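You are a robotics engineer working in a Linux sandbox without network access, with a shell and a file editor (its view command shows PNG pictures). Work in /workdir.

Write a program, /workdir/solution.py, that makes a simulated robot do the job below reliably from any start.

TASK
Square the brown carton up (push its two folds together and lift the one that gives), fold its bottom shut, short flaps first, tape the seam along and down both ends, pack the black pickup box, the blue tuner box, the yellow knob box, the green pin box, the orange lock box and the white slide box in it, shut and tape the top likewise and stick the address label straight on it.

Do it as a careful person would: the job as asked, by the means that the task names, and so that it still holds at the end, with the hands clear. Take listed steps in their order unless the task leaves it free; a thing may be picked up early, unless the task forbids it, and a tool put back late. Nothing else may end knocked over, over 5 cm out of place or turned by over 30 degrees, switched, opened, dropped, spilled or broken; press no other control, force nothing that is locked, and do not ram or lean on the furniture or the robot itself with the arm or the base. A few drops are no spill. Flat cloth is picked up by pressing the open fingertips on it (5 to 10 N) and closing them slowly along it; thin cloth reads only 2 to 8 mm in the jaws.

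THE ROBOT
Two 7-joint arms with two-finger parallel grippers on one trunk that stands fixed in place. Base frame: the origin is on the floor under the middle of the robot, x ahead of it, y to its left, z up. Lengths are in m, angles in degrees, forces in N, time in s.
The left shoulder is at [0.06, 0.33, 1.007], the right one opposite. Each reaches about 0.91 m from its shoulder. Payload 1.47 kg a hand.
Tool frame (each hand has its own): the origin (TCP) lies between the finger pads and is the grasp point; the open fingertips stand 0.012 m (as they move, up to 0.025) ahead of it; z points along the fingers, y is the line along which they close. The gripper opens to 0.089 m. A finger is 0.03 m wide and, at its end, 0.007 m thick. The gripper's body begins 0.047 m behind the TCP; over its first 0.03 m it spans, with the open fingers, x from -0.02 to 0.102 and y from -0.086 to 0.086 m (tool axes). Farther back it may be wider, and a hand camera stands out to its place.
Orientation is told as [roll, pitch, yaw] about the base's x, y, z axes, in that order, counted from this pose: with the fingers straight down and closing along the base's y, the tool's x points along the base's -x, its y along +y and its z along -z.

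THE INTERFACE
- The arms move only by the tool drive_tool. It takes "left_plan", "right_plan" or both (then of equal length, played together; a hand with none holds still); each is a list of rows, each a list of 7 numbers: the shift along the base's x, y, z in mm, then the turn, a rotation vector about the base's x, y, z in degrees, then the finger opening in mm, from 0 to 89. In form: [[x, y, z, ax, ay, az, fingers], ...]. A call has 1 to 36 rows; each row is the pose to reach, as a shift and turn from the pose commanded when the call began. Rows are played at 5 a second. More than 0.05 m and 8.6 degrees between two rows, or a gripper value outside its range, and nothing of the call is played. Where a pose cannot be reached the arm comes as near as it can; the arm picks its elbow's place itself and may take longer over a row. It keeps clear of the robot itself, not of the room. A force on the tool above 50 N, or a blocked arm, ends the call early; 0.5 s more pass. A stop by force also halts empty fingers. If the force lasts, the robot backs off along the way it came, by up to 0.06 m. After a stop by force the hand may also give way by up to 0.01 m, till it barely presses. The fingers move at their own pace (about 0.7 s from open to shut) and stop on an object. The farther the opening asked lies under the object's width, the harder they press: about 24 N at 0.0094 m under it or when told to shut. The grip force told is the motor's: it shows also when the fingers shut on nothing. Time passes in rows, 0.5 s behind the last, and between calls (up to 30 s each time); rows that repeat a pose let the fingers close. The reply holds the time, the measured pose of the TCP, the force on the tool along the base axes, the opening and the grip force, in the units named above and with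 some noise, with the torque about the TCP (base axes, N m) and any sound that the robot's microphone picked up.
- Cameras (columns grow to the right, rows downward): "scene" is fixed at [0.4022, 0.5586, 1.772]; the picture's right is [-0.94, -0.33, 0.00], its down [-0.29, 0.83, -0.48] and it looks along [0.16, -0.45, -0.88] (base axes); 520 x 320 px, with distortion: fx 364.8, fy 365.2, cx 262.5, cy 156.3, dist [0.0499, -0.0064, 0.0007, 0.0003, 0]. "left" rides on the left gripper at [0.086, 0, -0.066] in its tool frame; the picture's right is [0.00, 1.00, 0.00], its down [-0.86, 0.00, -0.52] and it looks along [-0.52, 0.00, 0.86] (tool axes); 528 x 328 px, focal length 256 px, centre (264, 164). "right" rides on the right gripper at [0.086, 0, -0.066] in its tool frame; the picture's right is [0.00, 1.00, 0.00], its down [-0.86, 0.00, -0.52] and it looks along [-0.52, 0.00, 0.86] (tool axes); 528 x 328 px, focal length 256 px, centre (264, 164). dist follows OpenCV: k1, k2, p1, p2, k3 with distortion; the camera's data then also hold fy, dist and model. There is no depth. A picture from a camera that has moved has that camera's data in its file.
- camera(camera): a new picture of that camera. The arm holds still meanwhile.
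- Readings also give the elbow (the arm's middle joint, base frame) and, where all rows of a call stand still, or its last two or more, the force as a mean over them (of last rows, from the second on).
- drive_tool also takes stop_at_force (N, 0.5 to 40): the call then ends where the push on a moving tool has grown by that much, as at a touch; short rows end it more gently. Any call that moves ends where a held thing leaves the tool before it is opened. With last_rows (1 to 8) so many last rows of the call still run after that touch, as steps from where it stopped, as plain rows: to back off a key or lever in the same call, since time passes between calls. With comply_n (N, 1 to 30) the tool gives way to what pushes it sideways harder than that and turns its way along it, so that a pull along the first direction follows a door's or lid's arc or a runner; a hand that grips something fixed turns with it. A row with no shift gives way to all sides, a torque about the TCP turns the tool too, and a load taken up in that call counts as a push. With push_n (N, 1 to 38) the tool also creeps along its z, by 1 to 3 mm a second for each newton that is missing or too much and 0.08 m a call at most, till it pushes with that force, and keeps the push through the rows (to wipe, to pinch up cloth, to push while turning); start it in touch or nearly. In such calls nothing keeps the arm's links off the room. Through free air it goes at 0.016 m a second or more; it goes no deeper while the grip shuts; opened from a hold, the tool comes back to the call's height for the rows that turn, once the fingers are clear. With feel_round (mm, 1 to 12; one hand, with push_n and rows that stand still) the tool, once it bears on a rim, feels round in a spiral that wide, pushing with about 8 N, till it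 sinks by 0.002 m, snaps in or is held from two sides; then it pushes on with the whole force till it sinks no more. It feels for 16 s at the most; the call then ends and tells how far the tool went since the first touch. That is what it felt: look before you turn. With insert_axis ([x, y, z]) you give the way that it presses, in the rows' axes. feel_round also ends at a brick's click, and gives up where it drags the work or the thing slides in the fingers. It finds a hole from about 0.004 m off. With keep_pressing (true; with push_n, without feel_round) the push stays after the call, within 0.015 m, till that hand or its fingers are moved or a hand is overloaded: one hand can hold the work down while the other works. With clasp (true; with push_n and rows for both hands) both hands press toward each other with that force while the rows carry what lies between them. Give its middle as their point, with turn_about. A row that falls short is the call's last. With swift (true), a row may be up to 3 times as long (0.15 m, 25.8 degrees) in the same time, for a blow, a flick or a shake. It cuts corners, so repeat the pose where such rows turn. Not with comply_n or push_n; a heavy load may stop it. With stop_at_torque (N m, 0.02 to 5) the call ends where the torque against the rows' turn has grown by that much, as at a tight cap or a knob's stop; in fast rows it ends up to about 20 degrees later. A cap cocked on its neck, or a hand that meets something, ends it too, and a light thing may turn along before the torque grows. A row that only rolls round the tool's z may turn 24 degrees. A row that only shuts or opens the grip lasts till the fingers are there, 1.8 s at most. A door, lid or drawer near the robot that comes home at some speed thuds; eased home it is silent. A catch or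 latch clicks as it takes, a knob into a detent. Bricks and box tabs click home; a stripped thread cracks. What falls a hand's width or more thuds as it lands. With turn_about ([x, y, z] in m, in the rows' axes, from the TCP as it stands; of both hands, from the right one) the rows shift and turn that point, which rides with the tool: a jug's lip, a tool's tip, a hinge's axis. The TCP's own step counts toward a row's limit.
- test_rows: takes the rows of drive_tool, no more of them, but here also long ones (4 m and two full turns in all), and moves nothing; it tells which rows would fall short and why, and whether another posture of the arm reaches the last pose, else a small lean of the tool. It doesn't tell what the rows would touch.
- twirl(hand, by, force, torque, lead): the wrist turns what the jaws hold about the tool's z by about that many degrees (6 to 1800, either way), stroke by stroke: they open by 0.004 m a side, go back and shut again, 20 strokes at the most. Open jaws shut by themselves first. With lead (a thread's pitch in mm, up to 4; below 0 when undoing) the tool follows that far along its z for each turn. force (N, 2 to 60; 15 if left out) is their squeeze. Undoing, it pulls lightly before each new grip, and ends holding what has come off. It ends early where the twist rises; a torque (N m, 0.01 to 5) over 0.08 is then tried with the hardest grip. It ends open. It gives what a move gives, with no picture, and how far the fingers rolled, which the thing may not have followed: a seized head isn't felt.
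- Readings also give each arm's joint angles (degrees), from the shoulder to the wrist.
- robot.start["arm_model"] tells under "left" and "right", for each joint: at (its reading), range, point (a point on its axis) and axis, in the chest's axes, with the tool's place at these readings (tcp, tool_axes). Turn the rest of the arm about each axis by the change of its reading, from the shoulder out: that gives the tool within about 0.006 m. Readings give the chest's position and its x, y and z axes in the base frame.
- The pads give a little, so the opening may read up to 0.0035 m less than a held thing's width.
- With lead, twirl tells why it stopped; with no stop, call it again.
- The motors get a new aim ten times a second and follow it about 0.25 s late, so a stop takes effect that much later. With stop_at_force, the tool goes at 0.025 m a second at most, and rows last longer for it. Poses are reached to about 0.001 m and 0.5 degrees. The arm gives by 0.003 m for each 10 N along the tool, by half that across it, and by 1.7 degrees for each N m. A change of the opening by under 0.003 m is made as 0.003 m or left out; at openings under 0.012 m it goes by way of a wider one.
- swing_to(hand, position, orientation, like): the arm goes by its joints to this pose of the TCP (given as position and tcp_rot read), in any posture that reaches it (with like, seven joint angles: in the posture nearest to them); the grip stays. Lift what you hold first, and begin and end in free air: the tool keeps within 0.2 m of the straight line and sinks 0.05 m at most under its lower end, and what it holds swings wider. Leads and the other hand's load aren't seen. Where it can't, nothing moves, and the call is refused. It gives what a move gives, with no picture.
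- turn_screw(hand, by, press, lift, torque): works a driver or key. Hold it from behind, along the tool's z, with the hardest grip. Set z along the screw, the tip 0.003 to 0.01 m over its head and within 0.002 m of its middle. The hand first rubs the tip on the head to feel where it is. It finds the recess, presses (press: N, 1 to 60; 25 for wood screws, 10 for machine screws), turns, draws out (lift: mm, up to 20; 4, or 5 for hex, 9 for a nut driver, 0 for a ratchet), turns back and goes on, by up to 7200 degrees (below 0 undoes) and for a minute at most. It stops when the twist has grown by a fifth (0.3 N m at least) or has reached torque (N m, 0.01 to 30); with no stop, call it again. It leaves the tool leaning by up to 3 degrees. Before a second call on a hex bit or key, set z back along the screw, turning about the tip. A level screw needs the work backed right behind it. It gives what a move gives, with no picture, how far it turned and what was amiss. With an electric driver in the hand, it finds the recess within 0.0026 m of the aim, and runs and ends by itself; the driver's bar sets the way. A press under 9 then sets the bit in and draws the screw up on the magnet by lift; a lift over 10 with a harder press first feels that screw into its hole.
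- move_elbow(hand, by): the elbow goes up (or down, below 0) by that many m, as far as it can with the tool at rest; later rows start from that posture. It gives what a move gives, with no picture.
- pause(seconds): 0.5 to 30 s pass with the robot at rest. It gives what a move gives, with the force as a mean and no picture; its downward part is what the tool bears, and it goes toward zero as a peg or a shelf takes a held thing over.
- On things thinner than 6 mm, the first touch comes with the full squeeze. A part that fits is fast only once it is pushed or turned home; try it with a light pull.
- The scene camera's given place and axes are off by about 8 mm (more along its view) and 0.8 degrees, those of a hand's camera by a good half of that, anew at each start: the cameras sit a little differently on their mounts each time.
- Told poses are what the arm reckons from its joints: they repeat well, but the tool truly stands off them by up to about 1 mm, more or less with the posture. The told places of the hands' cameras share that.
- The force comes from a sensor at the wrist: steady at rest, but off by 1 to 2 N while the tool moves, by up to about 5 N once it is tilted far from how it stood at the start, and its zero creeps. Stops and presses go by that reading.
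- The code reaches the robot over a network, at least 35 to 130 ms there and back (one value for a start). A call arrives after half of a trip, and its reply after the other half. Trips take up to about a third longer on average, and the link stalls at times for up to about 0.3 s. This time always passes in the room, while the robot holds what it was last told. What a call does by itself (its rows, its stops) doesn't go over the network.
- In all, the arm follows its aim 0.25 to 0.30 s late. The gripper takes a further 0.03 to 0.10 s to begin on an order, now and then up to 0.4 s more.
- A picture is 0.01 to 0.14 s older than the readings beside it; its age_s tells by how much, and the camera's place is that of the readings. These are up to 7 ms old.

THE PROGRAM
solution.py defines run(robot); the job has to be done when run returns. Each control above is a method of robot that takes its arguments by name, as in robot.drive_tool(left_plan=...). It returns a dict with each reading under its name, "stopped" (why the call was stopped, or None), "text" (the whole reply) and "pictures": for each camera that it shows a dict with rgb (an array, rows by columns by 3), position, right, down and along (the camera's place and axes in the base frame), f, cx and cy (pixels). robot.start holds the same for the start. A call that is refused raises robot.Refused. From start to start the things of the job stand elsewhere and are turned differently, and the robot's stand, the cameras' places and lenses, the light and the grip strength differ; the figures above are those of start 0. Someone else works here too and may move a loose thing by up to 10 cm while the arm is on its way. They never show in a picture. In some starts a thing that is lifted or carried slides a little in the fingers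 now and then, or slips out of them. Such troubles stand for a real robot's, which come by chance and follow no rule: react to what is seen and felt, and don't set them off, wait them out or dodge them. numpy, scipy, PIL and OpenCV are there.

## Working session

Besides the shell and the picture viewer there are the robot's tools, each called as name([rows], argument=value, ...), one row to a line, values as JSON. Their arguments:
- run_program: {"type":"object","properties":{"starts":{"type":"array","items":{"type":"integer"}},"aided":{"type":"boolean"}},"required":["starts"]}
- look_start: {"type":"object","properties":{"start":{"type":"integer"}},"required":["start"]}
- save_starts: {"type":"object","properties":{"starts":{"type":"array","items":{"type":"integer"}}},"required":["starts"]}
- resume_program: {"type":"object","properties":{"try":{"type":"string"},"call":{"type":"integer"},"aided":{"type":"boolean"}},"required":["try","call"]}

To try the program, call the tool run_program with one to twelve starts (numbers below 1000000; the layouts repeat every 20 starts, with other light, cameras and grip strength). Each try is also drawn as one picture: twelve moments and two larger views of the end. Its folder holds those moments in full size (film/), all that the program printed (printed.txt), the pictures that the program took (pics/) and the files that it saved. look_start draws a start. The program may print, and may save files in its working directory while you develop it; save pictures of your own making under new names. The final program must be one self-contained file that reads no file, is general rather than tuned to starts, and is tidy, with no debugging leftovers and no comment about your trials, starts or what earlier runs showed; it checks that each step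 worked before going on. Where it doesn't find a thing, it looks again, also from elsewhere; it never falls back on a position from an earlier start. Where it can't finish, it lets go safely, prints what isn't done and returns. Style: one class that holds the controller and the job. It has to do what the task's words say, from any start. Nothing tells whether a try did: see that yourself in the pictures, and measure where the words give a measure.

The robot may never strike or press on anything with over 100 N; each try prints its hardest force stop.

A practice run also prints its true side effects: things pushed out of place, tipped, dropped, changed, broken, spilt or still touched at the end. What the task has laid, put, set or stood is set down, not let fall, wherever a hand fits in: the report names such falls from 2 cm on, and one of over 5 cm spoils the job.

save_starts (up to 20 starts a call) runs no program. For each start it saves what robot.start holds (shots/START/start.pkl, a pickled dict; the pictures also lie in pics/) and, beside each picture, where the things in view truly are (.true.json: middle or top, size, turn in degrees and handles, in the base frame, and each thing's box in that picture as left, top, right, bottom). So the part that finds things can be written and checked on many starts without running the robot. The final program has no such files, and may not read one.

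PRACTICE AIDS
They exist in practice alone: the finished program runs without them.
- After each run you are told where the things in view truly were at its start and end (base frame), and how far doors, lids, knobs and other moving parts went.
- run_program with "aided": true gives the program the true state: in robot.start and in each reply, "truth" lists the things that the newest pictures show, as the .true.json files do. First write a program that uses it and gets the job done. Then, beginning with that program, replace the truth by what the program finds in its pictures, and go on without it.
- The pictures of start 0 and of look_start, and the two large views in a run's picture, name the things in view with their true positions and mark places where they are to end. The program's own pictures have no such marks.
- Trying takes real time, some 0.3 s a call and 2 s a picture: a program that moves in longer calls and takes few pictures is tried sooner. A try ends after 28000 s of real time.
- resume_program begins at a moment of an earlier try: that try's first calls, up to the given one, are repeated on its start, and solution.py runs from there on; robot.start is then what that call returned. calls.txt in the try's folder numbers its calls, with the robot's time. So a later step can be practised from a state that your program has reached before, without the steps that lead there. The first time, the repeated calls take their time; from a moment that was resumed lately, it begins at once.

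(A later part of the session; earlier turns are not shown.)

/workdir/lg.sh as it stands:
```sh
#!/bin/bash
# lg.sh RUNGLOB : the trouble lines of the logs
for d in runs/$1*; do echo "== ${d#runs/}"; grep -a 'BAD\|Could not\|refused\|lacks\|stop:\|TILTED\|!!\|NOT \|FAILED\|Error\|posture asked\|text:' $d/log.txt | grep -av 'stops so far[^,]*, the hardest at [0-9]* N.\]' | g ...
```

```bash
cd /workdir && sed -n 480,680p job.py
```

```text
                + [self.roller_pose(along, TOP + 0.012) for along in (END + 0.02, MIDWAY)])

    def see_gun_seat(self):
        """Notes how the tape gun sits in the hand. Tells whether that is good enough to work with."""
        slide = self.find_gun_seat()
        if slide is not None:
            self.seat = [part[0] for part in gun_seats(slide[None])]
        return slide is not None and abs(slide[0]) < 0.025 and slide[2] < 0.009 and abs(slide[3]) < 8

    def take_gun(self):
        """Takes the tape gun from below the right hand, and turns it nose down beside the carton."""
        gun = self.refind_gun()
        self.confirm('the tape gun', self.gun[0], gun)
        self.set_gun(gun or self.gun)
        self.go('right', self.gun_grasp(), step=0.02)
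        self.hold('right', 0, 19, 25, 'the handle')
        if not self.gun_place or math.dist(self.gun[0], self.gun_place[0]) > 0.025:
            self.gun_place = self.gun
        self.gun_is_out, self.seat = True, (GUN_HELD_AT, GUN_HELD_AXES)
        route = self.gun_route()
        self.set_gun(self.gun_place)
        self.go('right', route[0], step=0.01)
        self.go('right', *route[1:-2], self.roller_pose(END + 0.02, TAIL))
        if not self.see_gun_seat():
            raise RuntimeError('the tape gun has slid in the fingers')

    def lay_gun_down(self):
        """Takes the tape gun, if the hand has it, back along its route and lets go of it."""
        if self.seat and 'right' in self.busy:
            for last, guard in ((-2, {}), (-3, {'stop_at_force': 8}), (0, {})):
                self.see_gun_seat()
                route, (tcp, axes, _) = self.gun_route(), self.aim['right']
                nearest = np.argmin([math.dist(tcp, pose[0]) + np.linalg.norm(turn_between(axes, pose[1])) / 300 for pose in route])
                self.go('right', *route[last:nearest + 1][::-1], step=0.03, **guard)
            self.go('right', shifted(route[0], -0.03 * Z), step=0.004, stop_at_force=5)
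            self.release(45, 'right')
            self.go('right', shifted(backed(self.aim['right'], 0.04), 0.08 * Z))
        self.seat = None

    def put_gun_back(self):
        """Lays the tape gun down, and sees to it that it lies where it was taken from."""
        self.free_hands()
        for _ in range(5):
            if not self.gun_is_out:
                return
            self.see_gun()
            angle = wrap(self.gun_place[1] - self.gun[1])
            self.gun_is_out = math.dist(self.gun[0], self.gun_place[0]) > 0.02 or abs(angle) > 10
            if self.gun_is_out:
                self.drag_gun(np.clip(angle, -90, 90))
        raise RuntimeError('the tape gun is not at its place')

    def drag_gun(self, angle):
        """Draws the tape gun over the table until its roll is at its place, and turns it about the roll."""
        pivot, to = (centre + turn(Z, heading) @ HUB for centre, heading in (self.gun, self.gun_place))

        def path(hand, option):
            grasp = self.gun_grasp(*option)
            return [backed(grasp, 0.08), grasp] + [carried(opened(grasp, 0), pivot, turn(Z, share * angle), to + 0.002 * Z)
                                                   for share in np.linspace(0, 1, 5)]

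        options = [(tilt, camera) for tilt in (20, 0, 35, -15) for camera in (1, -1) if camera * tilt > -25]
        poses = path('right', self.enter(path, {'right': options}, **AT_THE_GUN)['right'])
        self.go('right', poses[1], step=0.015)
        self.hold('right', 0, 19, 25, 'the handle')
        self.go('right', *poses[2:], step=0.015, angle=5)
        self.set_gun((to - turn(Z, self.gun[1] + angle) @ HUB, self.gun[1] + angle))
        self.release(45, 'right')
        self.go('right', backed(self.aim['right'], 0.08), loose=True)

    def tape_half(self):
        """Rolls tape up the right end and past the middle of the seam, while the left hand holds the long flaps down."""
        def hold(option, up, opening=40):
            tilt, camera = option
            axes = frame(sind(tilt) * self.along - cosd(tilt) * Z, camera * self.along)
            return touching(axes, self.on_carton(-0.07, 0, SHUT + up), Z, opening)

        def path(hand, option):
            if hand == 'left':
                return [hold(option, 0.08, 60)] + [hold(option, 0)] * len(route)
            return [shifted(self.gun_grasp(), 0.1 * Z)] + route

        self.put_gun_back()
        self.see_gun()
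        self.seat = GUN_HELD_AT, GUN_HELD_AXES
        route = self.gun_route()
        option = self.approach(path, {'left': [(tilt, camera) for camera in (1, -1) for tilt in (30, 40, 20)], 'right': [0]}, **AT_THE_GUN)['left']
        self.go('left', hold(option, 0.05, 60), rest=2)
        bare = self.force('left')
        self.go('left', hold(option, -0.002), step=0.005)
        self.press('left', -Z, 11, bare, 0.0005)
        self.take_gun()
        unloaded = self.force('right')
        self.go('right', self.roller_pose(END + 0.012, TAIL), step=0.01)
        self.go('right', self.roller_pose(END, TAIL), step=0.006)
        depth = self.roll((END, TAIL), (END, SHUT - 0.005), -self.along, 5.5, unloaded)
        corner = [(END - depth, SHUT + 0.004), (OUTER[0] - 0.002, SHUT + 0.013), (OUTER[0] - 0.005, TOP + 0.003), (OUTER[0] - 0.007, TOP)]
        self.go('right', *[self.roller_pose(*stop) for stop in corner], step=0.003)
        self.roll(corner[-1], (MIDWAY, TOP), -Z, 8, unloaded)
        self.play({'left': [hold(option, 0.012)], 'right': [self.roller_pose(MIDWAY, TOP + 0.012)]}, step=0.008, rest=3)
        print('   flaps push', (self.force('left') - bare).round(1))
        if (self.force('left') - bare)[2] > 3:
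            raise RuntimeError('the tape does not hold the flaps down')
        self.set_carton(self.changed(short=90, long=90))

    def end_taping(self):
        self.put_gun_back()
        self.see_carton()

    def roll(self, first, last, direction, force, unloaded):
        """Rolls from first to last (along, up), pressed in by as much as gives the force. Tells how much that is.

        The tape is heard to rip off its roll every few centimetres."""
        rips = self.rips
        depth = self.press('right', direction, force, unloaded, 0.0005 if direction[2] else 0.0015)
        for along, up in np.linspace(first, last, math.ceil(math.dist(first, last) / 0.026) + 1)[1:]:
            self.go('right', shifted(self.roller_pose(along, up), depth * direction), step=0.006, rest=1)
            push = (unloaded - self.force('right')) @ direction
            print(f'[{1000*along:.0f},{1000*up:.0f} d{1000*depth:.0f} {push:.0f}N{"*" * self.reply["text"].count("rip,") + "*" * ("heard: rip" in self.reply["text"])}]', end=' ')
            depth += self.press('right', direction, force, unloaded, 0.0007)
        print('rips', self.rips - rips)
        if self.rips - rips < math.dist(first, last) // 0.04:
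            raise RuntimeError('the tape does not run off its roll')
        return depth

    def turn_carton(self, quarter):
        """Turns the carton on the spot, across (1) or along (0) its usual heading, with a push at each of two opposite corners."""
        heading = self.work_place[1]
        (depth, width), turned = np.roll(OUTER, quarter), self.changed(heading=heading + 90 * quarter)

        def pose(hand, option, left, out=0.0, up=0.0):
            swing, tilt, camera = option
            lean, normal = SIDE[hand] * level(heading + swing), SIDE[hand] * level(heading - left)
            point = self.on_carton(0, 0, SHUT - 0.025 + up) + (depth + out) * normal + (width - 0.026) * np.cross(Z, normal)
            return touching(frame(-sind(tilt) * lean - cosd(tilt) * Z, turn(Z, camera) @ lean), point, normal)

        def path(hand, option):
            return [pose(hand, option, angle, 0.012, 0.06)] + [pose(hand, option, left) for left in np.linspace(angle, 0, 5)]

        angle = wrap(turned[2] - self.heading - 60, 180) + 60
        if angle > 12:
            self.clear_place((self.middle, None, vec(np.linalg.norm(OUTER), 0, OPEN)))
            options = [(swing, tilt, camera) for swing, tilt in ((-45, 25), (-25, 35), (-65, 35), (-20, 50)) for camera in (0, 90, -90, 180)]
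            chosen = self.approach(path, dict.fromkeys(HANDS, options))
            self.turning = [self.state, self.changed(heading=turned[2] - angle / 2), turned]
            for stops, step in (([(angle, 0.012)], 0.015), ([(left,) for left in np.linspace(angle, 0, 25)], 0.004), ([(0, 0.012), (0, 0.012, 0.06)], 0.015)):
                self.both(lambda hand, stop: pose(hand, chosen[hand], *stop), stops, step=step)
            self.turning = []
            self.see_carton(heading=turned[2])
        self.set_carton(self.changed(heading=turned[2] + wrap(self.heading - turned[2], 180)))
        if abs(self.heading - turned[2]) > 15:
            raise RuntimeError('the carton has not turned')

    # ------------------------------------------------------------ turning the carton over

    def lay_on_side(self):
        """Clasps the carton's ends and lays it down with its shut bottom away from the robot."""
        if self.lying:
            return
        u, a, pivot, heading = self.along, self.across, self.on_carton(0, 0, 0.006), -90
        to = at_height(self.work_place[0] + 0.035 * level(heading + 90), TABLE + OUTER[1])

        def path(hand, option, gap=-0.006):
            swing, tilt, camera = option
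            inward = -SIDE[hand] * u
            axes = frame(cosd(tilt) * (sind(swing) * a - cosd(swing) * Z) + sind(tilt) * inward, camera * inward)
            clasp = touching(axes, pivot - (OUTER[0] + gap) * inward, -inward, 50)
            poses = [shifted(clasp, 0.03 * Z - 0.04 * inward), shifted(clasp, -0.012 * inward), clasp]
            for share in np.linspace(0, 1, 5):
                rotation = turn(Z, share * (heading - self.heading)) @ turn(u, -90 * share)
                poses.append(carried(clasp, pivot, rotation, at_height(pivot + share * (to - pivot), pivot[2] + 0.04)))
            down = carried(clasp, pivot, rotation, to)
            clear = shifted(down, 0.025 * SIDE[hand] * level(heading))
            return poses + [down, clear, shifted(clear, 0.1 * Z)]

        options = [(swing, *way) for way in ((30, -1), (20, -1), (45, -1), (60, 1), (70, 1)) for swing in (55, 70, 40, 85)]
        laid = self.changed(place=to - 0.006 * level(heading + 90), heading=heading, shear=90, short=0, long=0, lying=True, taped=True)
        self.clear_place(carton_block(laid))
        chosen = self.approach(path, {'left': options, 'right': options})
        poses = {hand: path(hand, chosen[hand]) for hand in HANDS}
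        self.turning = [self.state, laid]
        for first, last, step in ((1, 2, 0.02), (2, 3, 0.003), (3, 8, 0.015), (8, 9, 0.008), (9, 11, 0.015)):
            self.play({hand: poses[hand][first:last] for hand in HANDS}, step=step, angle=6)
        self.set_carton(laid)
        self.see_carton()
        if not self.lying:
            raise RuntimeError('the carton has not turned over')

    def set_upright(self):
        """Takes the lying carton by its upper long flap and stands it on its bottom."""
        spot, heading = self.work_place
        for _ in range(11):
            if np.linalg.norm((spot - 0.005 * Y - SHOULDER['left'])[:2]) < 0.795:
                spot = spot - 0.005 * Y
        upright = self.changed(place=spot, heading=heading, lying=False)

        def path(hand, option):
            poses = self.pinch_upright(option, 90, at_height(spot, TABLE + SHUT + 0.05), heading)
            return poses + [shifted(poses[-1], -0.035 * Z)]

        ways = {'right': [(0, slant, camera) for slant in (0, -20, 20, -40) for camera in (1, -1)],
```

```bash
cd /workdir && N=14 W=200 ./lg.sh 093
```

```text
== 093_start41
   stop: stopped in row 3 (right hand): the held thing left the tool; the commanded pose is now the measured one {} [0.0, 70.5]
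   stop: stopped in row 18 (right hand): the held thing left the tool; the commanded pose is now the measured one {'right': (11.0, 42.0)} [39.300000000000004, 0.0]
   !! a thing slipped out of the fingers q [17.0, 8.0, 26.0, 113.0, 21.0, 23.0, -35.0] [98.0, 6.0, -109.0, 117.0, 47.0, 37.0, 65.0] gap 198 balls 20,10
Could not tape the bottom from the other end: a thing slipped out of the fingers
#405 t=620 TILTED red tape gun 176
#405 t=620 BAD d32 gun [0.16] NONE 
#411 t=626 BAD d33 gun [0.14] NONE 
#465 t=687 TILTED red tape gun 176
#465 t=687 BAD d34 gun [0.18] NONE 
Could not tape the bottom from the other end: the tape gun is nowhere to be seen
#478 t=707 TILTED red tape gun 176
#478 t=707 BAD d36 gun [0.19] NONE 
#484 t=714 BAD d37 gun [0.14] NONE 
#538 t=774 TILTED red tape gun 176
== 093_start44
   travel lacks 12 mm
#545 t=870 TILTED black pickup box 7
#572 t=918 TILTED blue tuner box 7
Could not give the carton a quarter turn: the carton has not turned
Could not give the carton a quarter turn: the carton has not turned
   text: ['left hand out of reach, approached as far as the arm can: row 6 (row 6: the arm is stretched; short by 0.005 m and 0.0 degrees)']
== 093_start45
   posture asked [ 76. -51. -51. 110. -28.  64. 102.] got [ 68. -43. -50. 111. -17.  61.  94.]
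   posture asked [ 93.   2. -43. 144.   6. -56. -92.] got [-62. -72.  72. 139. -24. -69.  -3.]
   posture asked [ 81.  34. -37. 134.   4. -71. -72.] got [ 98.  46. -59. 134.   3. -69. -53.]
#471 t=741 BAD d39 there False [  0.23   0.36  -1.57 -10.04   4.17   1.2 ] true off [ -5 -11   5   0   1   0   4   2]
Could not set it upright: the carton is not where it was
   posture asked [ 169.   23. -131.  146.  -13.  -44.  -63.] got [ 157.   30. -124.  145.  -22.  -46.  -50.]
   posture asked [110.   8. -52. 140.  22. -55. -96.] got [   1.   12.   64.  138.   28.  -60. -116.]
#573 t=908 TILTED black pickup box 7
#606 t=966 TILTED blue tuner box 7
== 093_start48
   stop: stopped in row 3 (right hand): the held thing left the tool; the commanded pose is now the measured one {} [0.0, 69.9]
#494 t=752 BAD d40 carton [0.59 1.   0.12 0.59] [ 589 -144  -90   89    5   -1  -13   -2    1    1] err [  0   2   0   0   5   0 -14  -2] 
#582 t=897 TILTED black pickup box 7
#616 t=956 TILTED blue tuner box 7
   stop: stopped in row 10 (left hand): the held thing left the tool; the commanded pose is now the measured one {'left': (np.float64(35.0), 60.0)} [30.0, 0.0]
   !! a thing slipped out of the fingers q [-23.0, 8.0, 38.0, 120.0, 15.0, 41.0, -58.0] [-3.0, -32.0, -19.0, 105.0, -10.0, 105.0, -42.0] gap 510 balls 5,4
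Could not pack the orange box: a thing slipped out of the fingers
#729 t=1133 BAD d64 box orange [0 0] NONE 
Could not fold the long top flaps: a long flap still stands up
Could not give the carton a quarter turn: the carton has not turned
Could not give the carton a quarter turn: the carton has not turned
   text: ['left hand out of reach, approached as far as the arm can: row 7 (row 7: the arm is stretched; short by 0.008 m and 0.0 degrees)']
   posture asked [-171.   35.  155.  128.   -4.   39.  -14.] got [-161.   38.  148.  128.  -14.   40.   -7.]
Could not stick the label on: the arms cannot reach the work
== 093_start50
#58 t=70 BAD d1 carton [0.42 1.  ] [ 505 -229  -88    1   -1    0    3    0    1    0] err [ 0  1  2 -1 -1  0  3  0] 
#58 t=70 BAD d1 box blue [0.89 0.6 ] err [ 3.8 -4.   0. ] -0.3 at [0.412 0.165] -88
#67 t=100 BAD d2 carton [0.51 1.  ] [ 507 -236  -90    0   -4    0    6   -3    1    0] err [ 2 -6  0 -2 -4  0  6 -3] 
#498 t=807 TILTED black pickup box 7
   stop: stopped in row 17 (right hand): the held thing left the tool; the commanded pose is now the measured one {'right': (np.float64(39.9), 64.8)} [0.0, 35.3]
   !! a thing slipped out of the fingers q [34.0, -56.0, -48.0, 140.0, 7.0, 78.0, -150.0] [29.0, 2.0, 13.0, 97.0, -6.0, 81.0, 88.0] gap 294 balls 24,18
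Could not pack the blue box: a thing slipped out of the fingers
   refused left [  -5.   22.   41.   79.   31.   76. -150.] it found no way there; nothing moved
   travel lacks 20 mm
   refused left [  -5.   22.   41.   79.   31.   76. -150.] it found no way there; nothing moved
   travel lacks 20 mm
   refused left [  -5.   22.   41.   79.   31.   76. -150.] it found no way there; nothing moved
   refused left [ -17.   28.   60.   80.   20.   73. -144.] it found no way there; nothing moved
   travel lacks 20 mm
== 093_start51
   stop: stopped in row 3 (right hand): the held thing left the tool; the commanded pose is now the measured one {} [0.0, 69.6]
#89 t=134 BAD d4 box orange [0.66 0.3 ] NONE 
#89 t=134 BAD d4 carton [0.6 1. ] [ 591 -361  -74    2   -2    2    1   -2    1    0] err [ 2 -4  0  0 -2  2  1 -2] 
#186 t=303 BAD d10 box orange [0.72 0.32] NONE 
   posture asked [105.  16. -43. 130.  25. -51. -95.] got [  72.   -3.  -12.  122. -150.   33.   64.]
   posture asked [ 94.  41. -36. 120.  23. -59. -78.] got [  71.   16.  -10.  120. -157.   47.   76.]
Could not spread its flaps: a long flap is still in the way
Could not spread its flaps: a long flap is still in the way
#561 t=869 BAD d48 box yellow [0.31 0.25] NONE 
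Could not spread its flaps: a long flap is still in the way
Could not spread its flaps: a long flap is still in the way
== 093_start53
Could not tape the bottom from one end: the tape gun has slid in the fingers
Could not pack the black box: the box is not between the fingers 68.0
#598 t=921 TILTED black pickup box 7
#620 t=962 TILTED blue tuner box 7
   stop: stopped in row 3 (left hand): the held thing left the tool; the commanded pose is now the measured one {'right': (11.0, 42.0)} [38.4, 22.0]
[-0.3  4.6] w0.4 [0.1 3.3] w0.4 [0.3 2.9] w0.4 [-0.7  4.4] w0.4 [0.4 4.4] w0.4 [0.6 2.7] w0.4 [-0.9  4.2] w0.4 [0.6 4.2] w0.4 [0.9 3.9] w0.4 [-0.9  2.5] w0.4 [0.2 3.1] w0.4 [-0.6  3.1] w0.4 [-0.5  3.5
[0.1 4.2] w0.4 [0.7 4. ] w0.4 [0.9 4.6] w0.4 [0.5 4.2] w0.4 [0.  2.7] w0.4 [0.7 3.4] w0.4 [-0.8  3.9] w0.4 [-0.   2.8] w0.4 [0.6 2.6] w0.4 [-0.8  4.1] w0.4 [-0.7  3.7] w0.4 [-0.7  2.7] w0.4 [-0.1  4.3
[-0.4  4.7] w0.4 [-0.6  4. ] w0.4 [0.3 3.8] w0.4 [-1.  4.] w0.4 [-0.8  2.8] w0.4 [-0.9  3. ] w0.4 [0.4 4.4] w0.4 [0.4 4.5] w0.4 [-0.6  3.3] w0.4 [-0.3  4.6] w0.4 [-0.1  3.3] w0.4 [-0.9  4.1] w0.4 [0.9
== 093_start58
#59 t=71 BAD d1 carton [0.54 1.  ] [ 554 -230  -88    4    0    0    7    3    1    0] err [-1  0  2  2  0  0  7  3] 
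   stop: stopped in row 19 (right hand): the held thing left the tool; the commanded pose is now the measured one {'right': (11.0, 42.0)} [38.1, 0.0]
   !! a thing slipped out of the fingers q [33.0, 8.0, 11.0, 106.0, 13.0, 37.0, -27.0] [-3.0, -12.0, -9.0, 127.0, 39.0, 34.0, 77.0] gap 195 balls 20,19
Could not tape the bottom from one end: a thing slipped out of the fingers
#227 t=366 TILTED red tape gun 90
#227 t=366 BAD d15 gun [0.18] NONE 
#235 t=375 BAD d16 gun [0.11] NONE 
#288 t=438 TILTED red tape gun 90
#288 t=438 BAD d17 gun [0.09] NONE 
Could not tape the bottom from one end: the tape gun is nowhere to be seen
#299 t=458 BAD d19 gun [0.08] NONE 
#307 t=468 BAD d20 gun [0.11] NONE 
   posture asked [ 55. -59.  -7. 140.  61. -14. -65.] got [ 54. -60.  -8. 142.  53. -13. -57.]
#360 t=531 TILTED red tape gun 90
```

```bash
cd /workdir && cat core.py
```

```text
import functools
import math
import re

import cv2
import numpy as np
from scipy.spatial.transform import Rotation

X, Y, Z = np.eye(3)
HANDS = ('left', 'right')
SIDE = {'left': -1, 'right': 1}
TABLE = 0.85

# ---------------------------------------------------------------- geometry

def vec(*parts):
    return np.array(parts, float)


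def unit(v):
    return v / np.linalg.norm(v, axis=-1, keepdims=True)


def sind(angle):
    return np.sin(np.radians(angle))


def cosd(angle):
    return np.cos(np.radians(angle))


def level(heading):
    """Level unit vectors of those headings."""
    return np.stack([cosd(heading), sind(heading), np.zeros_like(heading)], -1)


def heading_of(v):
    return math.degrees(math.atan2(v[1], v[0]))


def wrap(angle, period=360):
    return (angle + period / 2) % period - period / 2


def at_height(point, z):
    return vec(point[0], point[1], z)


def turn(axis, angle):
    return Rotation.from_rotvec(unit(axis) * math.radians(angle)).as_matrix()


def turn_between(a, b):
    """Rotation vector, in degrees, that takes the axes a to the axes b."""
    return np.degrees(Rotation.from_matrix(b @ a.T).as_rotvec())


def frame(z, x):
    """Tool axes with the fingers along z and the camera as far toward x as that allows."""
    z = unit(z)
    x = unit(x - (x @ z) * z)
    return np.column_stack([x, np.cross(z, x), z])


DOWN = frame(-Z, -X)

# A pose is (TCP, tool axes, opening in mm).

def shifted(pose, by):
    return pose[0] + by, pose[1], pose[2]


def opened(pose, opening):
    return pose[0], pose[1], opening


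def backed(pose, by):
    return shifted(pose, -by * pose[1][:, 2])


def carried(pose, pivot, rotation, to):
    """The pose after what it holds has turned about pivot, and pivot has gone to another place."""
    return to + rotation @ (pose[0] - pivot), rotation @ pose[1], pose[2]


def between(a, b, share):
    rotation = Rotation.from_rotvec(np.radians(turn_between(a[1], b[1])) * share).as_matrix()
    return a[0] + (b[0] - a[0]) * share, rotation @ a[1], a[2] + (b[2] - a[2]) * share


def subdivide(paths, step, angle):
    """Equally long lists of poses, filled in so that no hand goes or turns more than that at once."""
    rows = {hand: [] for hand in paths}
    for k in range(len(next(iter(paths.values()))) - 1):
        count = max(math.ceil(max(np.linalg.norm(p[k + 1][0] - p[k][0]) / step,
                                  np.linalg.norm(turn_between(p[k][1], p[k + 1][1])) / angle, 1) - 1e-6)
                    for p in paths.values())
        for hand, p in paths.items():
            rows[hand] += [between(p[k], p[k + 1], i / count) for i in range(1, count + 1)]
    return rows


def tip_lead(opening):
    """How far the fingertips stand ahead of the TCP."""
    return math.sqrt(0.055 ** 2 - (opening / 2000 - 0.009) ** 2) - 0.030


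def view_pose(target, distance, azimuth, elevation, roll=0):
    """The pose from which a hand's camera looks down on the target, and sees it clear of the shut fingers."""
    along = cosd(elevation) * level(azimuth) - sind(elevation) * Z
    right = turn(along, roll) @ level(azimuth - 90)
    axes = turn(right, -8) @ np.column_stack([right, np.cross(along, right), along]) @ CAMERA_AXES.T
    return target - distance * along - axes @ CAMERA_AT, axes, 0


def touching(axes, point, normal, opening=0):
    """Pose whose fingertips, centred over the point, just touch the plane there."""
    n = axes.T @ normal
    rim = 0.015 * abs(n[0]) + (0.007 + opening / 2000) * abs(n[1])
    return point + normal * rim - axes[:, 2] * tip_lead(opening), axes, opening


# ---------------------------------------------------------------- the arms

SHOULDER = {'left': vec(0.06, 0.33, 1.007), 'right': vec(0.06, -0.33, 1.007)}
UPPER_ARM, FOREARM, WRIST_TO_TCP = vec(0.0525, 0, 0.293), vec(-0.0775, 0, 0.3425), vec(-0.076, 0, 0.247)
JOINT_LOW, JOINT_HIGH = vec(-175, -116, -175, -3, -175, -95, -175), vec(175, 118, 175, 181, 175, 178, 175)
FLANGE = np.diag([-1.0, -1.0, 1.0])
SPINE = vec(-0.18, 0, 1), None, vec(0.1, 0, 1)
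PEDESTALS = np.array([(*(SHOULDER[hand] - Z * down), 0.095) for hand in HANDS for down in (0, 0.1, 0.2)])
CAMERA_AT = vec(0.086, 0, -0.066)
CAMERA_AXES = np.array([[0, 1, 0], [-0.8563, 0, -0.5165], [-0.5165, 0, 0.8563]]).T

# Balls (x, y, z, radius) that fill the links and the gripper, each in its own axes.
LINK_BALLS = {
    2: [(0, 0, 0, .07), (0, 0, .08, .055), (0, 0, .15, .052), (.02, 0, .22, .052)],
    3: [(0, .04, 0, .056), (0, -.04, 0, .056), (-.05, 0, .07, .055), (-.0775, 0, .14, .048),
        (-.0775, 0, .21, .046), (-.0775, 0, .28, .046)],
    5: [(0, .03, 0, .05), (0, -.03, 0, .05), (-.076, 0, 0, .046), (-.076, 0, .05, .045), (-.076, 0, .1, .042)],
}
BODY_BALLS = [(0, 0, -.115, .04), (0, .026, -.075, .028), (0, -.026, -.075, .028), (-.035, 0, -.1, .023),
              (-.047, 0, -.085, .012),
              (.092, 0, -.083, .024), (.075, 0, -.115, .014), (.055, 0, -.14, .014)]


def spin(axis, angles):
    """Rotation matrices about the base's y (1) or z (2), one for each angle in radians."""
    i, j = ((2, 0), (0, 1))[axis - 1]
    m = np.zeros(np.shape(angles) + (3, 3))
    m[..., axis, axis] = 1
    m[..., i, i] = m[..., j, j] = np.cos(angles)
    m[..., j, i] = np.sin(angles)
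    m[..., i, j] = -m[..., j, i]
    return m


def joint_signs(hand):
    return np.array([SIDE[hand], 1] * 3 + [SIDE[hand]])


def chain(hand, q):
    """For postures q (n x 7): each joint's place and the axes of the link after it, the TCP and the tool's axes."""
    angles = np.radians(q * joint_signs(hand))
    axes, links = np.eye(3), []
    for k in range(7):
        axes = axes @ spin(2 - k % 2, angles[:, k])
        links.append(axes)
    shoulder = np.tile(SHOULDER[hand], (len(q), 1))
    elbow = shoulder + links[2] @ UPPER_ARM
    wrist = elbow + links[3] @ FOREARM
    tcp = wrist + links[5] @ WRIST_TO_TCP
    return [shoulder] * 3 + [elbow, wrist, wrist, tcp], links, tcp, links[6] @ FLANGE


def postures(hand, pose, step=6):
    """All postures that reach the pose, in steps of the last joint."""
    last = np.radians(np.arange(-168, 169, step)).repeat(2)
    branch = np.tile([1, -1], len(last) // 2)
    hand_axes = pose[1] @ FLANGE @ spin(2, -last)
    to_wrist = pose[0] - hand_axes @ WRIST_TO_TCP - SHOULDER[hand]
    upper, fore = np.linalg.norm(UPPER_ARM), np.linalg.norm(FOREARM)
    bend = ((to_wrist ** 2).sum(1) - upper ** 2 - fore ** 2) / (2 * upper * fore)
    elbow = math.atan2(*UPPER_ARM[::2]) - math.atan2(*FOREARM[::2]) + np.arccos(np.clip(bend, -1, 1))
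    line, fore_axis = unit(UPPER_ARM + spin(1, elbow) @ FOREARM), spin(1, elbow)[:, :, 2]
    aim, pitch_axis = unit(to_wrist), hand_axes[:, :, 1]
    across = aim - (aim * pitch_axis).sum(1, keepdims=True) * pitch_axis
    share = (line * fore_axis).sum(1) / np.linalg.norm(across, axis=1)
    forearm = (share[:, None] * unit(across)
               + (branch * np.sqrt(np.clip(1 - share ** 2, 0, 1)))[:, None] * np.cross(pitch_axis, unit(across)))

    def triad(a, b):
        c = unit(np.cross(a, b) + 1e-12)
        return np.stack([a, c, np.cross(a, c)], -1)

    arm = triad(aim, forearm) @ triad(line, fore_axis).transpose(0, 2, 1)
    rest = (arm @ spin(1, elbow)).transpose(0, 2, 1) @ hand_axes
    q = np.degrees(np.stack([np.arctan2(arm[:, 1, 2], arm[:, 0, 2]), np.arccos(np.clip(arm[:, 2, 2], -1, 1)),
                             np.arctan2(arm[:, 2, 1], -arm[:, 2, 0]), elbow, np.arctan2(-rest[:, 0, 1], rest[:, 1, 1]),
                             np.arctan2(-rest[:, 2, 0], rest[:, 2, 2]), last], 1))[(abs(bend) < 1) & (abs(share) < 1)]
    q = np.vstack([q, wrap(q * [1, -1, 1, 1, 1, 1, 1] + [180, 0, 180, 0, 0, 0, 0])]) * joint_signs(hand)
    return q[(joint_room(q) > 5) & (abs(q[:, [0, 2]]).max(1) < 135)]


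def joint_room(q):
    return np.minimum(q - JOINT_LOW, JOINT_HIGH - q).min(-1)


def jacobian(hand, places, links, tcp):
    """How the tool shifts and, weighted with a lever of 0.2 m, turns with each joint (n x 7 x 6)."""
    pivots = np.stack([links[k][:, :, 2 - k % 2] for k in range(7)], 1) * joint_signs(hand)[:, None]
    return np.concatenate([np.cross(pivots, tcp[:, None] - np.stack(places, 1)), 0.2 * pivots], 2)


def follow(hand, q, poses):
    """The postures (poses x n x 7) that the robot's least-motion rule runs through, and how far each run falls short."""
    run, short = [q], np.zeros(len(q))
    for a, b in zip(poses, poses[1:]):
        for target, axes, _ in subdivide({hand: [a, b]}, 0.025, 7)[hand] + [b]:
            places, links, tcp, tool = chain(hand, q)
            rates = jacobian(hand, places, links, tcp)
            error = np.hstack([target - tcp, 0.1 * np.cross(tool, axes, axis=-2).sum(2)])
            change = np.degrees(rates @ np.linalg.solve(rates.transpose(0, 2, 1) @ rates + 2e-5 * np.eye(6), error[:, :, None]))[:, :, 0]
            q = q + np.clip(change, -25, 25)
        short = np.maximum(short, np.linalg.norm(b[0] - chain(hand, q)[2], axis=1))
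        run.append(q)
    return np.array(run), short


def balls(hand, q, opening):
    """Balls (n x m x 4) that fill the arm, the gripper and, as the last two, the fingertips."""
    places, links, tcp, tool = chain(hand, q)
    half, tip = opening / 2000, tip_lead(opening)
    fingers = [(0, side * (half + out), tip - back, radius)
               for out, back, radius in ((.025, .06, .022), (.006, .033, .015), (.001, .011, .011)) for side in (1, -1)]
    parts = [(places[k], links[k], LINK_BALLS[k]) for k in LINK_BALLS] + [(tcp, tool, BODY_BALLS + fingers)]
    centres = [origin[:, None] + np.array(part)[:, :3] @ axes.transpose(0, 2, 1) for origin, axes, part in parts]
    radii = np.array([ball[3] for _, _, part in parts for ball in part])
    return np.concatenate([np.concatenate(centres, 1), np.broadcast_to(radii[:, None], (len(q), len(radii), 1))], 2)


def ball_gap(a, b):
    apart = np.linalg.norm(a[..., :, None, :3] - b[..., None, :, :3], axis=-1)
    return (apart - a[..., :, None, 3] - b[..., None, :, 3]).min((-1, -2))


def block_gap(some_balls, block):
    """Least room between the balls and a block, given as centre, heading (None for an upright drum) and half sizes."""
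    centre, heading, half = block
    out = abs((some_balls[..., :3] - centre) @ turn(Z, heading or 0))
    if heading is None:
        out = np.stack([np.hypot(out[..., 0], out[..., 1]) - half[0], out[..., 2] - half[2]], -1)
    else:
        out = out - half
    distance = np.linalg.norm(np.maximum(out, 0), axis=-1) + np.minimum(out.max(-1), 0)
    return (distance - some_balls[..., 3]).min(-1)


def shortfall(room, wanted):
    """Cost that is 0 with the wanted room, 1 with half of it and 4 with none."""
    return 4 * np.clip(1 - room / wanted, 0, None) ** 2


def strain(hand, q):
    """How awkward the postures are: near a joint's end or a singularity, or with the elbow in or down."""
    places, links, tcp, _ = chain(hand, q)
    freedom = np.linalg.svd(jacobian(hand, places, links, tcp), compute_uv=False)[:, -1]
    aim, elbow = unit(places[4] - places[0]), places[3] - places[0]
    up = unit(Z - aim * aim[:, 2:])
    swivel = np.degrees(np.arctan2((elbow * np.cross(aim, up)).sum(1) * SIDE[hand], (elbow * up).sum(1)))
    return (2 * shortfall(joint_room(q) - 3, 24) + 2 * shortfall(q[:, 3] - 25, 24) + shortfall(165 - q[:, 3], 16)
            + shortfall(freedom, 0.05) + shortfall(elbow[:, 0] + 0.32, 0.18) + ((swivel - 25) / 70) ** 2 + (q[:, 4] / 200) ** 2)


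class Core:
    """Motion layer."""

    def __init__(self, robot):
        self.robot = robot
        self.reply = robot.start if 'left_position' in robot.start else robot.pause(seconds=0.5)
        self.aim = {hand: self.measured(hand) for hand in HANDS}
        self.busy = {}
        self.barred = []
        self.random = np.random.default_rng(0)
        self.blocks = {}
        self.rips = 0

    # ------------------------------------------------------------ readings

    def measured(self, hand):
        axes = Rotation.from_euler('xyz', self.reply[hand + '_tcp_rot'], degrees=True).as_matrix() @ DOWN
        return vec(*self.reply[hand + '_position']), axes, min(89.0, self.width(hand))

    def width(self, hand):
        return 1000 * self.reply[hand + '_grip_width']

    def force(self, hand):
        return vec(*self.reply[hand + '_ft_force'])

    def joints(self, hand):
        return vec(*self.reply[hand + '_joint angles'])

    def resync(self, hand):
        self.aim[hand] = opened(self.measured(hand), self.aim[hand][2])

    # ------------------------------------------------------------ straight moves

    def play(self, paths, step=0.04, angle=8.0, rest=0, loose=False, **options):
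        """Drives the hands through their poses together.

        Tells whether it ended early: by a stop that was asked for or, if loose, at the end of an arm's reach."""
        rows = subdivide({hand: [self.aim[hand]] + list(p) for hand, p in paths.items()}, step, angle)
        rows = {hand: r + r[-1:] * rest for hand, r in rows.items()}
        while len(next(iter(rows.values()))):
            self.reply = self.robot.drive_tool(**options, **{
                hand + '_plan': [[*map(float, (p - self.aim[hand][0]) * 1000),
                                  *map(float, turn_between(self.aim[hand][1], axes)), float(opening)]
                                 for p, axes, opening in r[:36]] for hand, r in rows.items()})
            why, text = self.reply['stopped'], self.reply['text']
            self.rips += str(self.reply.get('heard')).count('rip')
            short = re.search(r'row (\d+): [^)]*short by ([\d.]+) m and ([\d.]+)', text)
            done = int(re.search(r'stopped in row (\d+)', text).group(1)) if why else int(short.group(1)) if short else 36
            for hand, r in rows.items():
                self.aim[hand] = r[:done][-1]
            if why or short:
                for hand in rows:
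                    self.resync(hand)
                if why and 'left the tool' in why:
                    print('   stop:', why, self.busy, [self.width(hand) for hand in HANDS])
                    if not self.still_held():
                        raise RuntimeError('a thing slipped out of the fingers')
                    rows = subdivide({hand: [self.aim[hand]] + r[done - 1:] for hand, r in rows.items()}, step, angle)
                    continue
                if (why and 'as much as was asked' in why) or (short and loose):
                    return True
                raise RuntimeError(f'a move ended early ({why or short.group(0)})')
            rows = {hand: r[36:] for hand, r in rows.items()}
        return False

    def go(self, hand, *poses, **options):
        return self.play({hand: poses}, **options)

    def shift(self, hand, by, **options):
        return self.go(hand, shifted(self.aim[hand], by), **options)

    def grip(self, hand, opening):
        self.aim[hand] = opened(self.aim[hand], opening)
        self.go(hand, self.aim[hand], rest=4)

    def wait(self, seconds):
        self.reply = self.robot.pause(seconds=seconds)

    def hold(self, hand, opening, least, most, what):
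        """Closes the fingers on a thing whose width lies between least and most."""
        self.grip(hand, opening)
        if not least < self.width(hand) < most:
            self.grip(hand, min(most + 20, 89))
            raise RuntimeError(f'{what} is not between the fingers {self.width(hand)}')
        self.busy[hand] = (opening + self.width(hand)) / 2, self.width(hand) + 20

    def release(self, opening, *hands):
        for hand in hands:
            self.busy.pop(hand, None)
        self.play({hand: [opened(self.aim[hand], opening)] for hand in hands}, rest=4)

    def still_held(self):
        """Whether all that was held still is. Fingers that have lost their hold are opened."""
        if self.busy:
            self.wait(1)
        lost = [hand for hand, (least, most) in self.busy.items() if not least < self.width(hand) < most]
        for hand in lost:
            self.resync(hand)
            self.release(min(self.width(hand) + 30, 89), hand)
        return not lost

    # ------------------------------------------------------------ planning

    def body(self, hand, q=None, opening=None):
        q = self.joints(hand)[None] if q is None else q
        return balls(hand, q, self.aim[hand][2] if opening is None else opening)

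    def room(self, shapes, touched=()):
        """Room that an arm's balls (poses x ... x 4) have to the trunk and to the things on the table.

        touched tells for some things from which pose on they do not count."""
        room = np.min([ball_gap(shapes[..., 10:, :], PEDESTALS), block_gap(shapes, SPINE),
                       (shapes[..., 8:-2, 2] - shapes[..., 8:-2, 3]).min(-1) - TABLE], 0)
        for name, block in self.blocks.items():
            count = 2 * touched[name] if name in touched else len(room)
            room[:count] = np.minimum(room[:count], block_gap(shapes[:count, ..., 4:, :], block))
        return room

    def is_barred(self, hand, q):
        """Which of the postures are like one that the robot has just refused."""
        return np.any([0 * q[:, 0]] + [abs(q - barred).max(1) < 15 for which, barred in self.barred if which == hand], 0)

    def rate(self, hand, path, touched):
        """The best few ways in which the arm can play the path, each as cost, first posture and balls on the way."""
        poses = [path[0]] + [between(a, b, share) for a, b in zip(path, path[1:]) for share in (0.5, 1)]
        q = postures(hand, poses[0])
        if not len(q):
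            return []
        q = q[np.argsort(strain(hand, q))[:50 if len(path) < 8 else 120:2]]
        run, short = follow(hand, q, poses)
        strides = [3 + np.linalg.norm(b[0] - a[0]) / 0.004 + np.linalg.norm(turn_between(a[1], b[1])) for a, b in zip(poses, poses[1:])]
        haste = (abs(np.diff(run, axis=0)).max(2) / np.reshape(strides, (-1, 1))).max(0, initial=0)
        shapes = np.array([self.body(hand, r, pose[2]) for r, pose in zip(run, poses)])
        cost = (strain(hand, run.reshape(-1, 7)).reshape(run.shape[:2]).max(0) + 2000 * np.clip(short - 0.001, 0, None)
                + 2 * shortfall(self.room(shapes, touched).min(0), 0.012) + 4 * np.clip(haste - 1.2, 0, None)
                + abs(q - self.joints(hand)).max(1) / 600 + abs(q - self.home(hand))[:, :3].max(1) / 300 + 8 * self.is_barred(hand, q))
        return [(cost[k], q[k], shapes[:, k]) for k in np.argsort(cost)[:6:2]]

    def choose(self, path, options, **touched):
        """Cost, option and first posture for each hand in options, such that path(hand, option) suits the arms best.

        Earlier options are preferred. A hand without options stays where it is or, if it is free, goes home."""
        found = {}
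        for hand in HANDS:
            found[hand] = [] if hand in options else [(0, None, None, self.body(hand))]
            if hand not in options and hand not in self.busy:
                found[hand].append((0.1, None, self.home(hand), self.body(hand, self.home(hand)[None])))
            for rank, option in enumerate(options.get(hand, ())):
                found[hand] += [(cost + rank / max(10, len(options[hand])), option, q, shapes)
                                for cost, q, shapes in self.rate(hand, path(hand, option), touched)]
            found[hand] = sorted(found[hand], key=lambda way: way[0])[:14]
        best = 1e6, None, None
        for left in found['left']:
            for right in found['right']:
                if left[0] + right[0] < best[0]:
                    gap = ball_gap(left[3], right[3]).min()
                    cost = left[0] + right[0] + 2 * shortfall(gap, 0.03) + 0.2 * shortfall(gap, 0.08)
                    if cost < best[0]:
                        ways = {'left': left, 'right': right}
                        best = (cost, {hand: ways[hand][1] for hand in options},
                                {hand: way[2] for hand, way in ways.items() if way[2] is not None})
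                        self.note = f'L {left[0]:.1f} R {right[0]:.1f} gap {1000 * gap:.0f}'
        return best

    def enter(self, path, options, **touched):
        """Chooses among the options and brings the hands to the first poses of their paths."""
        self.barred = []
        for _ in range(4):
            cost, chosen, starts = self.choose(path, options, **touched)
            if cost < 40 and self.travel(starts):
                self.play({hand: path(hand, option)[:1] for hand, option in chosen.items()}, rest=3)
                return chosen
        raise RuntimeError('the arms cannot reach the work')

    @staticmethod
    @functools.cache
    def home(hand):
        pose = vec(0.3, -0.5 * SIDE[hand], 1.2), turn(Z, -160 * SIDE[hand]) @ DOWN, 0
        q = postures(hand, pose)
        return q[strain(hand, q).argmin()]

    def raised(self, hand, q, by):
        """The posture nearest to q with the tool moved up and toward the shoulder."""
        _, _, tcp, tool = chain(hand, q[None])
        shift = by * (Z + 0.4 * unit(at_height(SHOULDER[hand] - tcp[0], 0)))
        return follow(hand, q[None], [(tcp[0], tool[0], 0), (tcp[0] + shift, tool[0], 0)])[0][-1, 0]

    def route(self, hand, a, b, other):
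        """The postures of a way from a to b past the other arm's balls, and how much room it lacks."""
        up_a, up_b, home = self.raised(hand, a, 0.12), self.raised(hand, b, 0.12), self.home(hand)
        ways = [[a, b], [a, up_a, b], [a, up_b, b], [a, up_a, up_b, b], [a, up_a, home, up_b, b]]
        vias = (up_a + up_b) / 2 + self.random.normal(0, 25, (150, 7))
        for via in vias[np.argsort(strain(hand, vias) + 2 * chain(hand, vias)[3][:, 2, 2])[:60]]:
            ways.append([a, up_a, via, up_b, b] if len(ways) % 2 else [a, (a + up_a) / 2, via, b])
        best = None
        for stops in ways:
            legs = [np.linspace(p, q, 4 * math.ceil(abs(q - p).max() / 36 + 1e-6) + 1)[1:] for p, q in zip(stops, stops[1:])]
            way = np.vstack([a] + legs)
            shapes = self.body(hand, way)
            things = self.room(shapes)
            lack = (joint_room(way[1:]).min() < 3) + 0.02 * self.is_barred(hand, way[4::4]).sum()
            from_ends = np.linalg.norm(shapes[:, -1, :3] - shapes[[0, -1], None, -1, :3], axis=-1)
            for room, wanted in ((things, 0.03), (ball_gap(shapes, other), 0.05)):
                needed = np.minimum((room[[0, -1], None] - 0.003 + 0.15 * from_ends).min(0), wanted)
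                lack += max(0, (needed - room).max())
            if best is None or lack < best[1] - 0.002:
                best = way[4::4], lack
            if lack < 0.002:
                break
        return best

    def ways_to(self, goals):
        """The arms' ways to the postures, one arm after the other; if need be, one of them first goes home."""
        hands, best = list(goals), None
        moves = [[(hand, goals[hand]) for hand in order] for order in (hands, hands[::-1])[:len(hands)]]
        for steps in moves + [[(hand, self.home(hand))] + order for order in moves for hand in HANDS
                              if hand != order[0][0] and (hand in goals or hand not in self.busy)]:
            now, ways = {hand: self.joints(hand) for hand in HANDS}, []
            for hand, goal in steps:
                other = HANDS[hand == 'left']
                if abs(goal - now[hand]).max() > 1:
                    ways.append((hand, *self.route(hand, now[hand], goal, self.body(other, now[other][None]))))
                now[hand] = goal
            lack = sum(way[2] for way in ways)
            if best is None or lack < best[0] - 0.002:
                best = lack, ways
            if lack < 0.004:
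                break
        if best[0] > 0.004:
            print(f'   travel lacks {1000 * best[0]:.0f} mm')
        return [(hand, q) for hand, way, _ in best[1] for q in way]

    def travel(self, goals):
        """Takes the arms through free air to the postures. Tells whether the robot found a way."""
        for _ in range(3):
            try:
                for hand, q in self.ways_to(goals):
                    self.swing(hand, q)
                return True
            except self.robot.Refused as refusal:
                print('   refused', hand, q.round(), refusal)
                self.barred.append((hand, q))
        return False

    def swing(self, hand, q):
        _, _, tcp, tool = chain(hand, q[None])
        angles = Rotation.from_matrix(tool[0] @ DOWN).as_euler('xyz', degrees=True)
        self.reply = self.robot.swing_to(hand=hand, position=tcp[0].tolist(), orientation=angles.tolist(), like=q.tolist())
        self.resync(hand)
        if self.reply['stopped']:
            raise RuntimeError(f"a swing ended early ({self.reply['stopped']})")
        if abs(self.joints(hand) - q)[[1, 3, 4, 5, 6]].max() > 8:
            print('   posture asked', q.round(), 'got', self.joints(hand).round())

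    def park(self, *hands):
        self.travel({hand: self.home(hand) for hand in hands})
```

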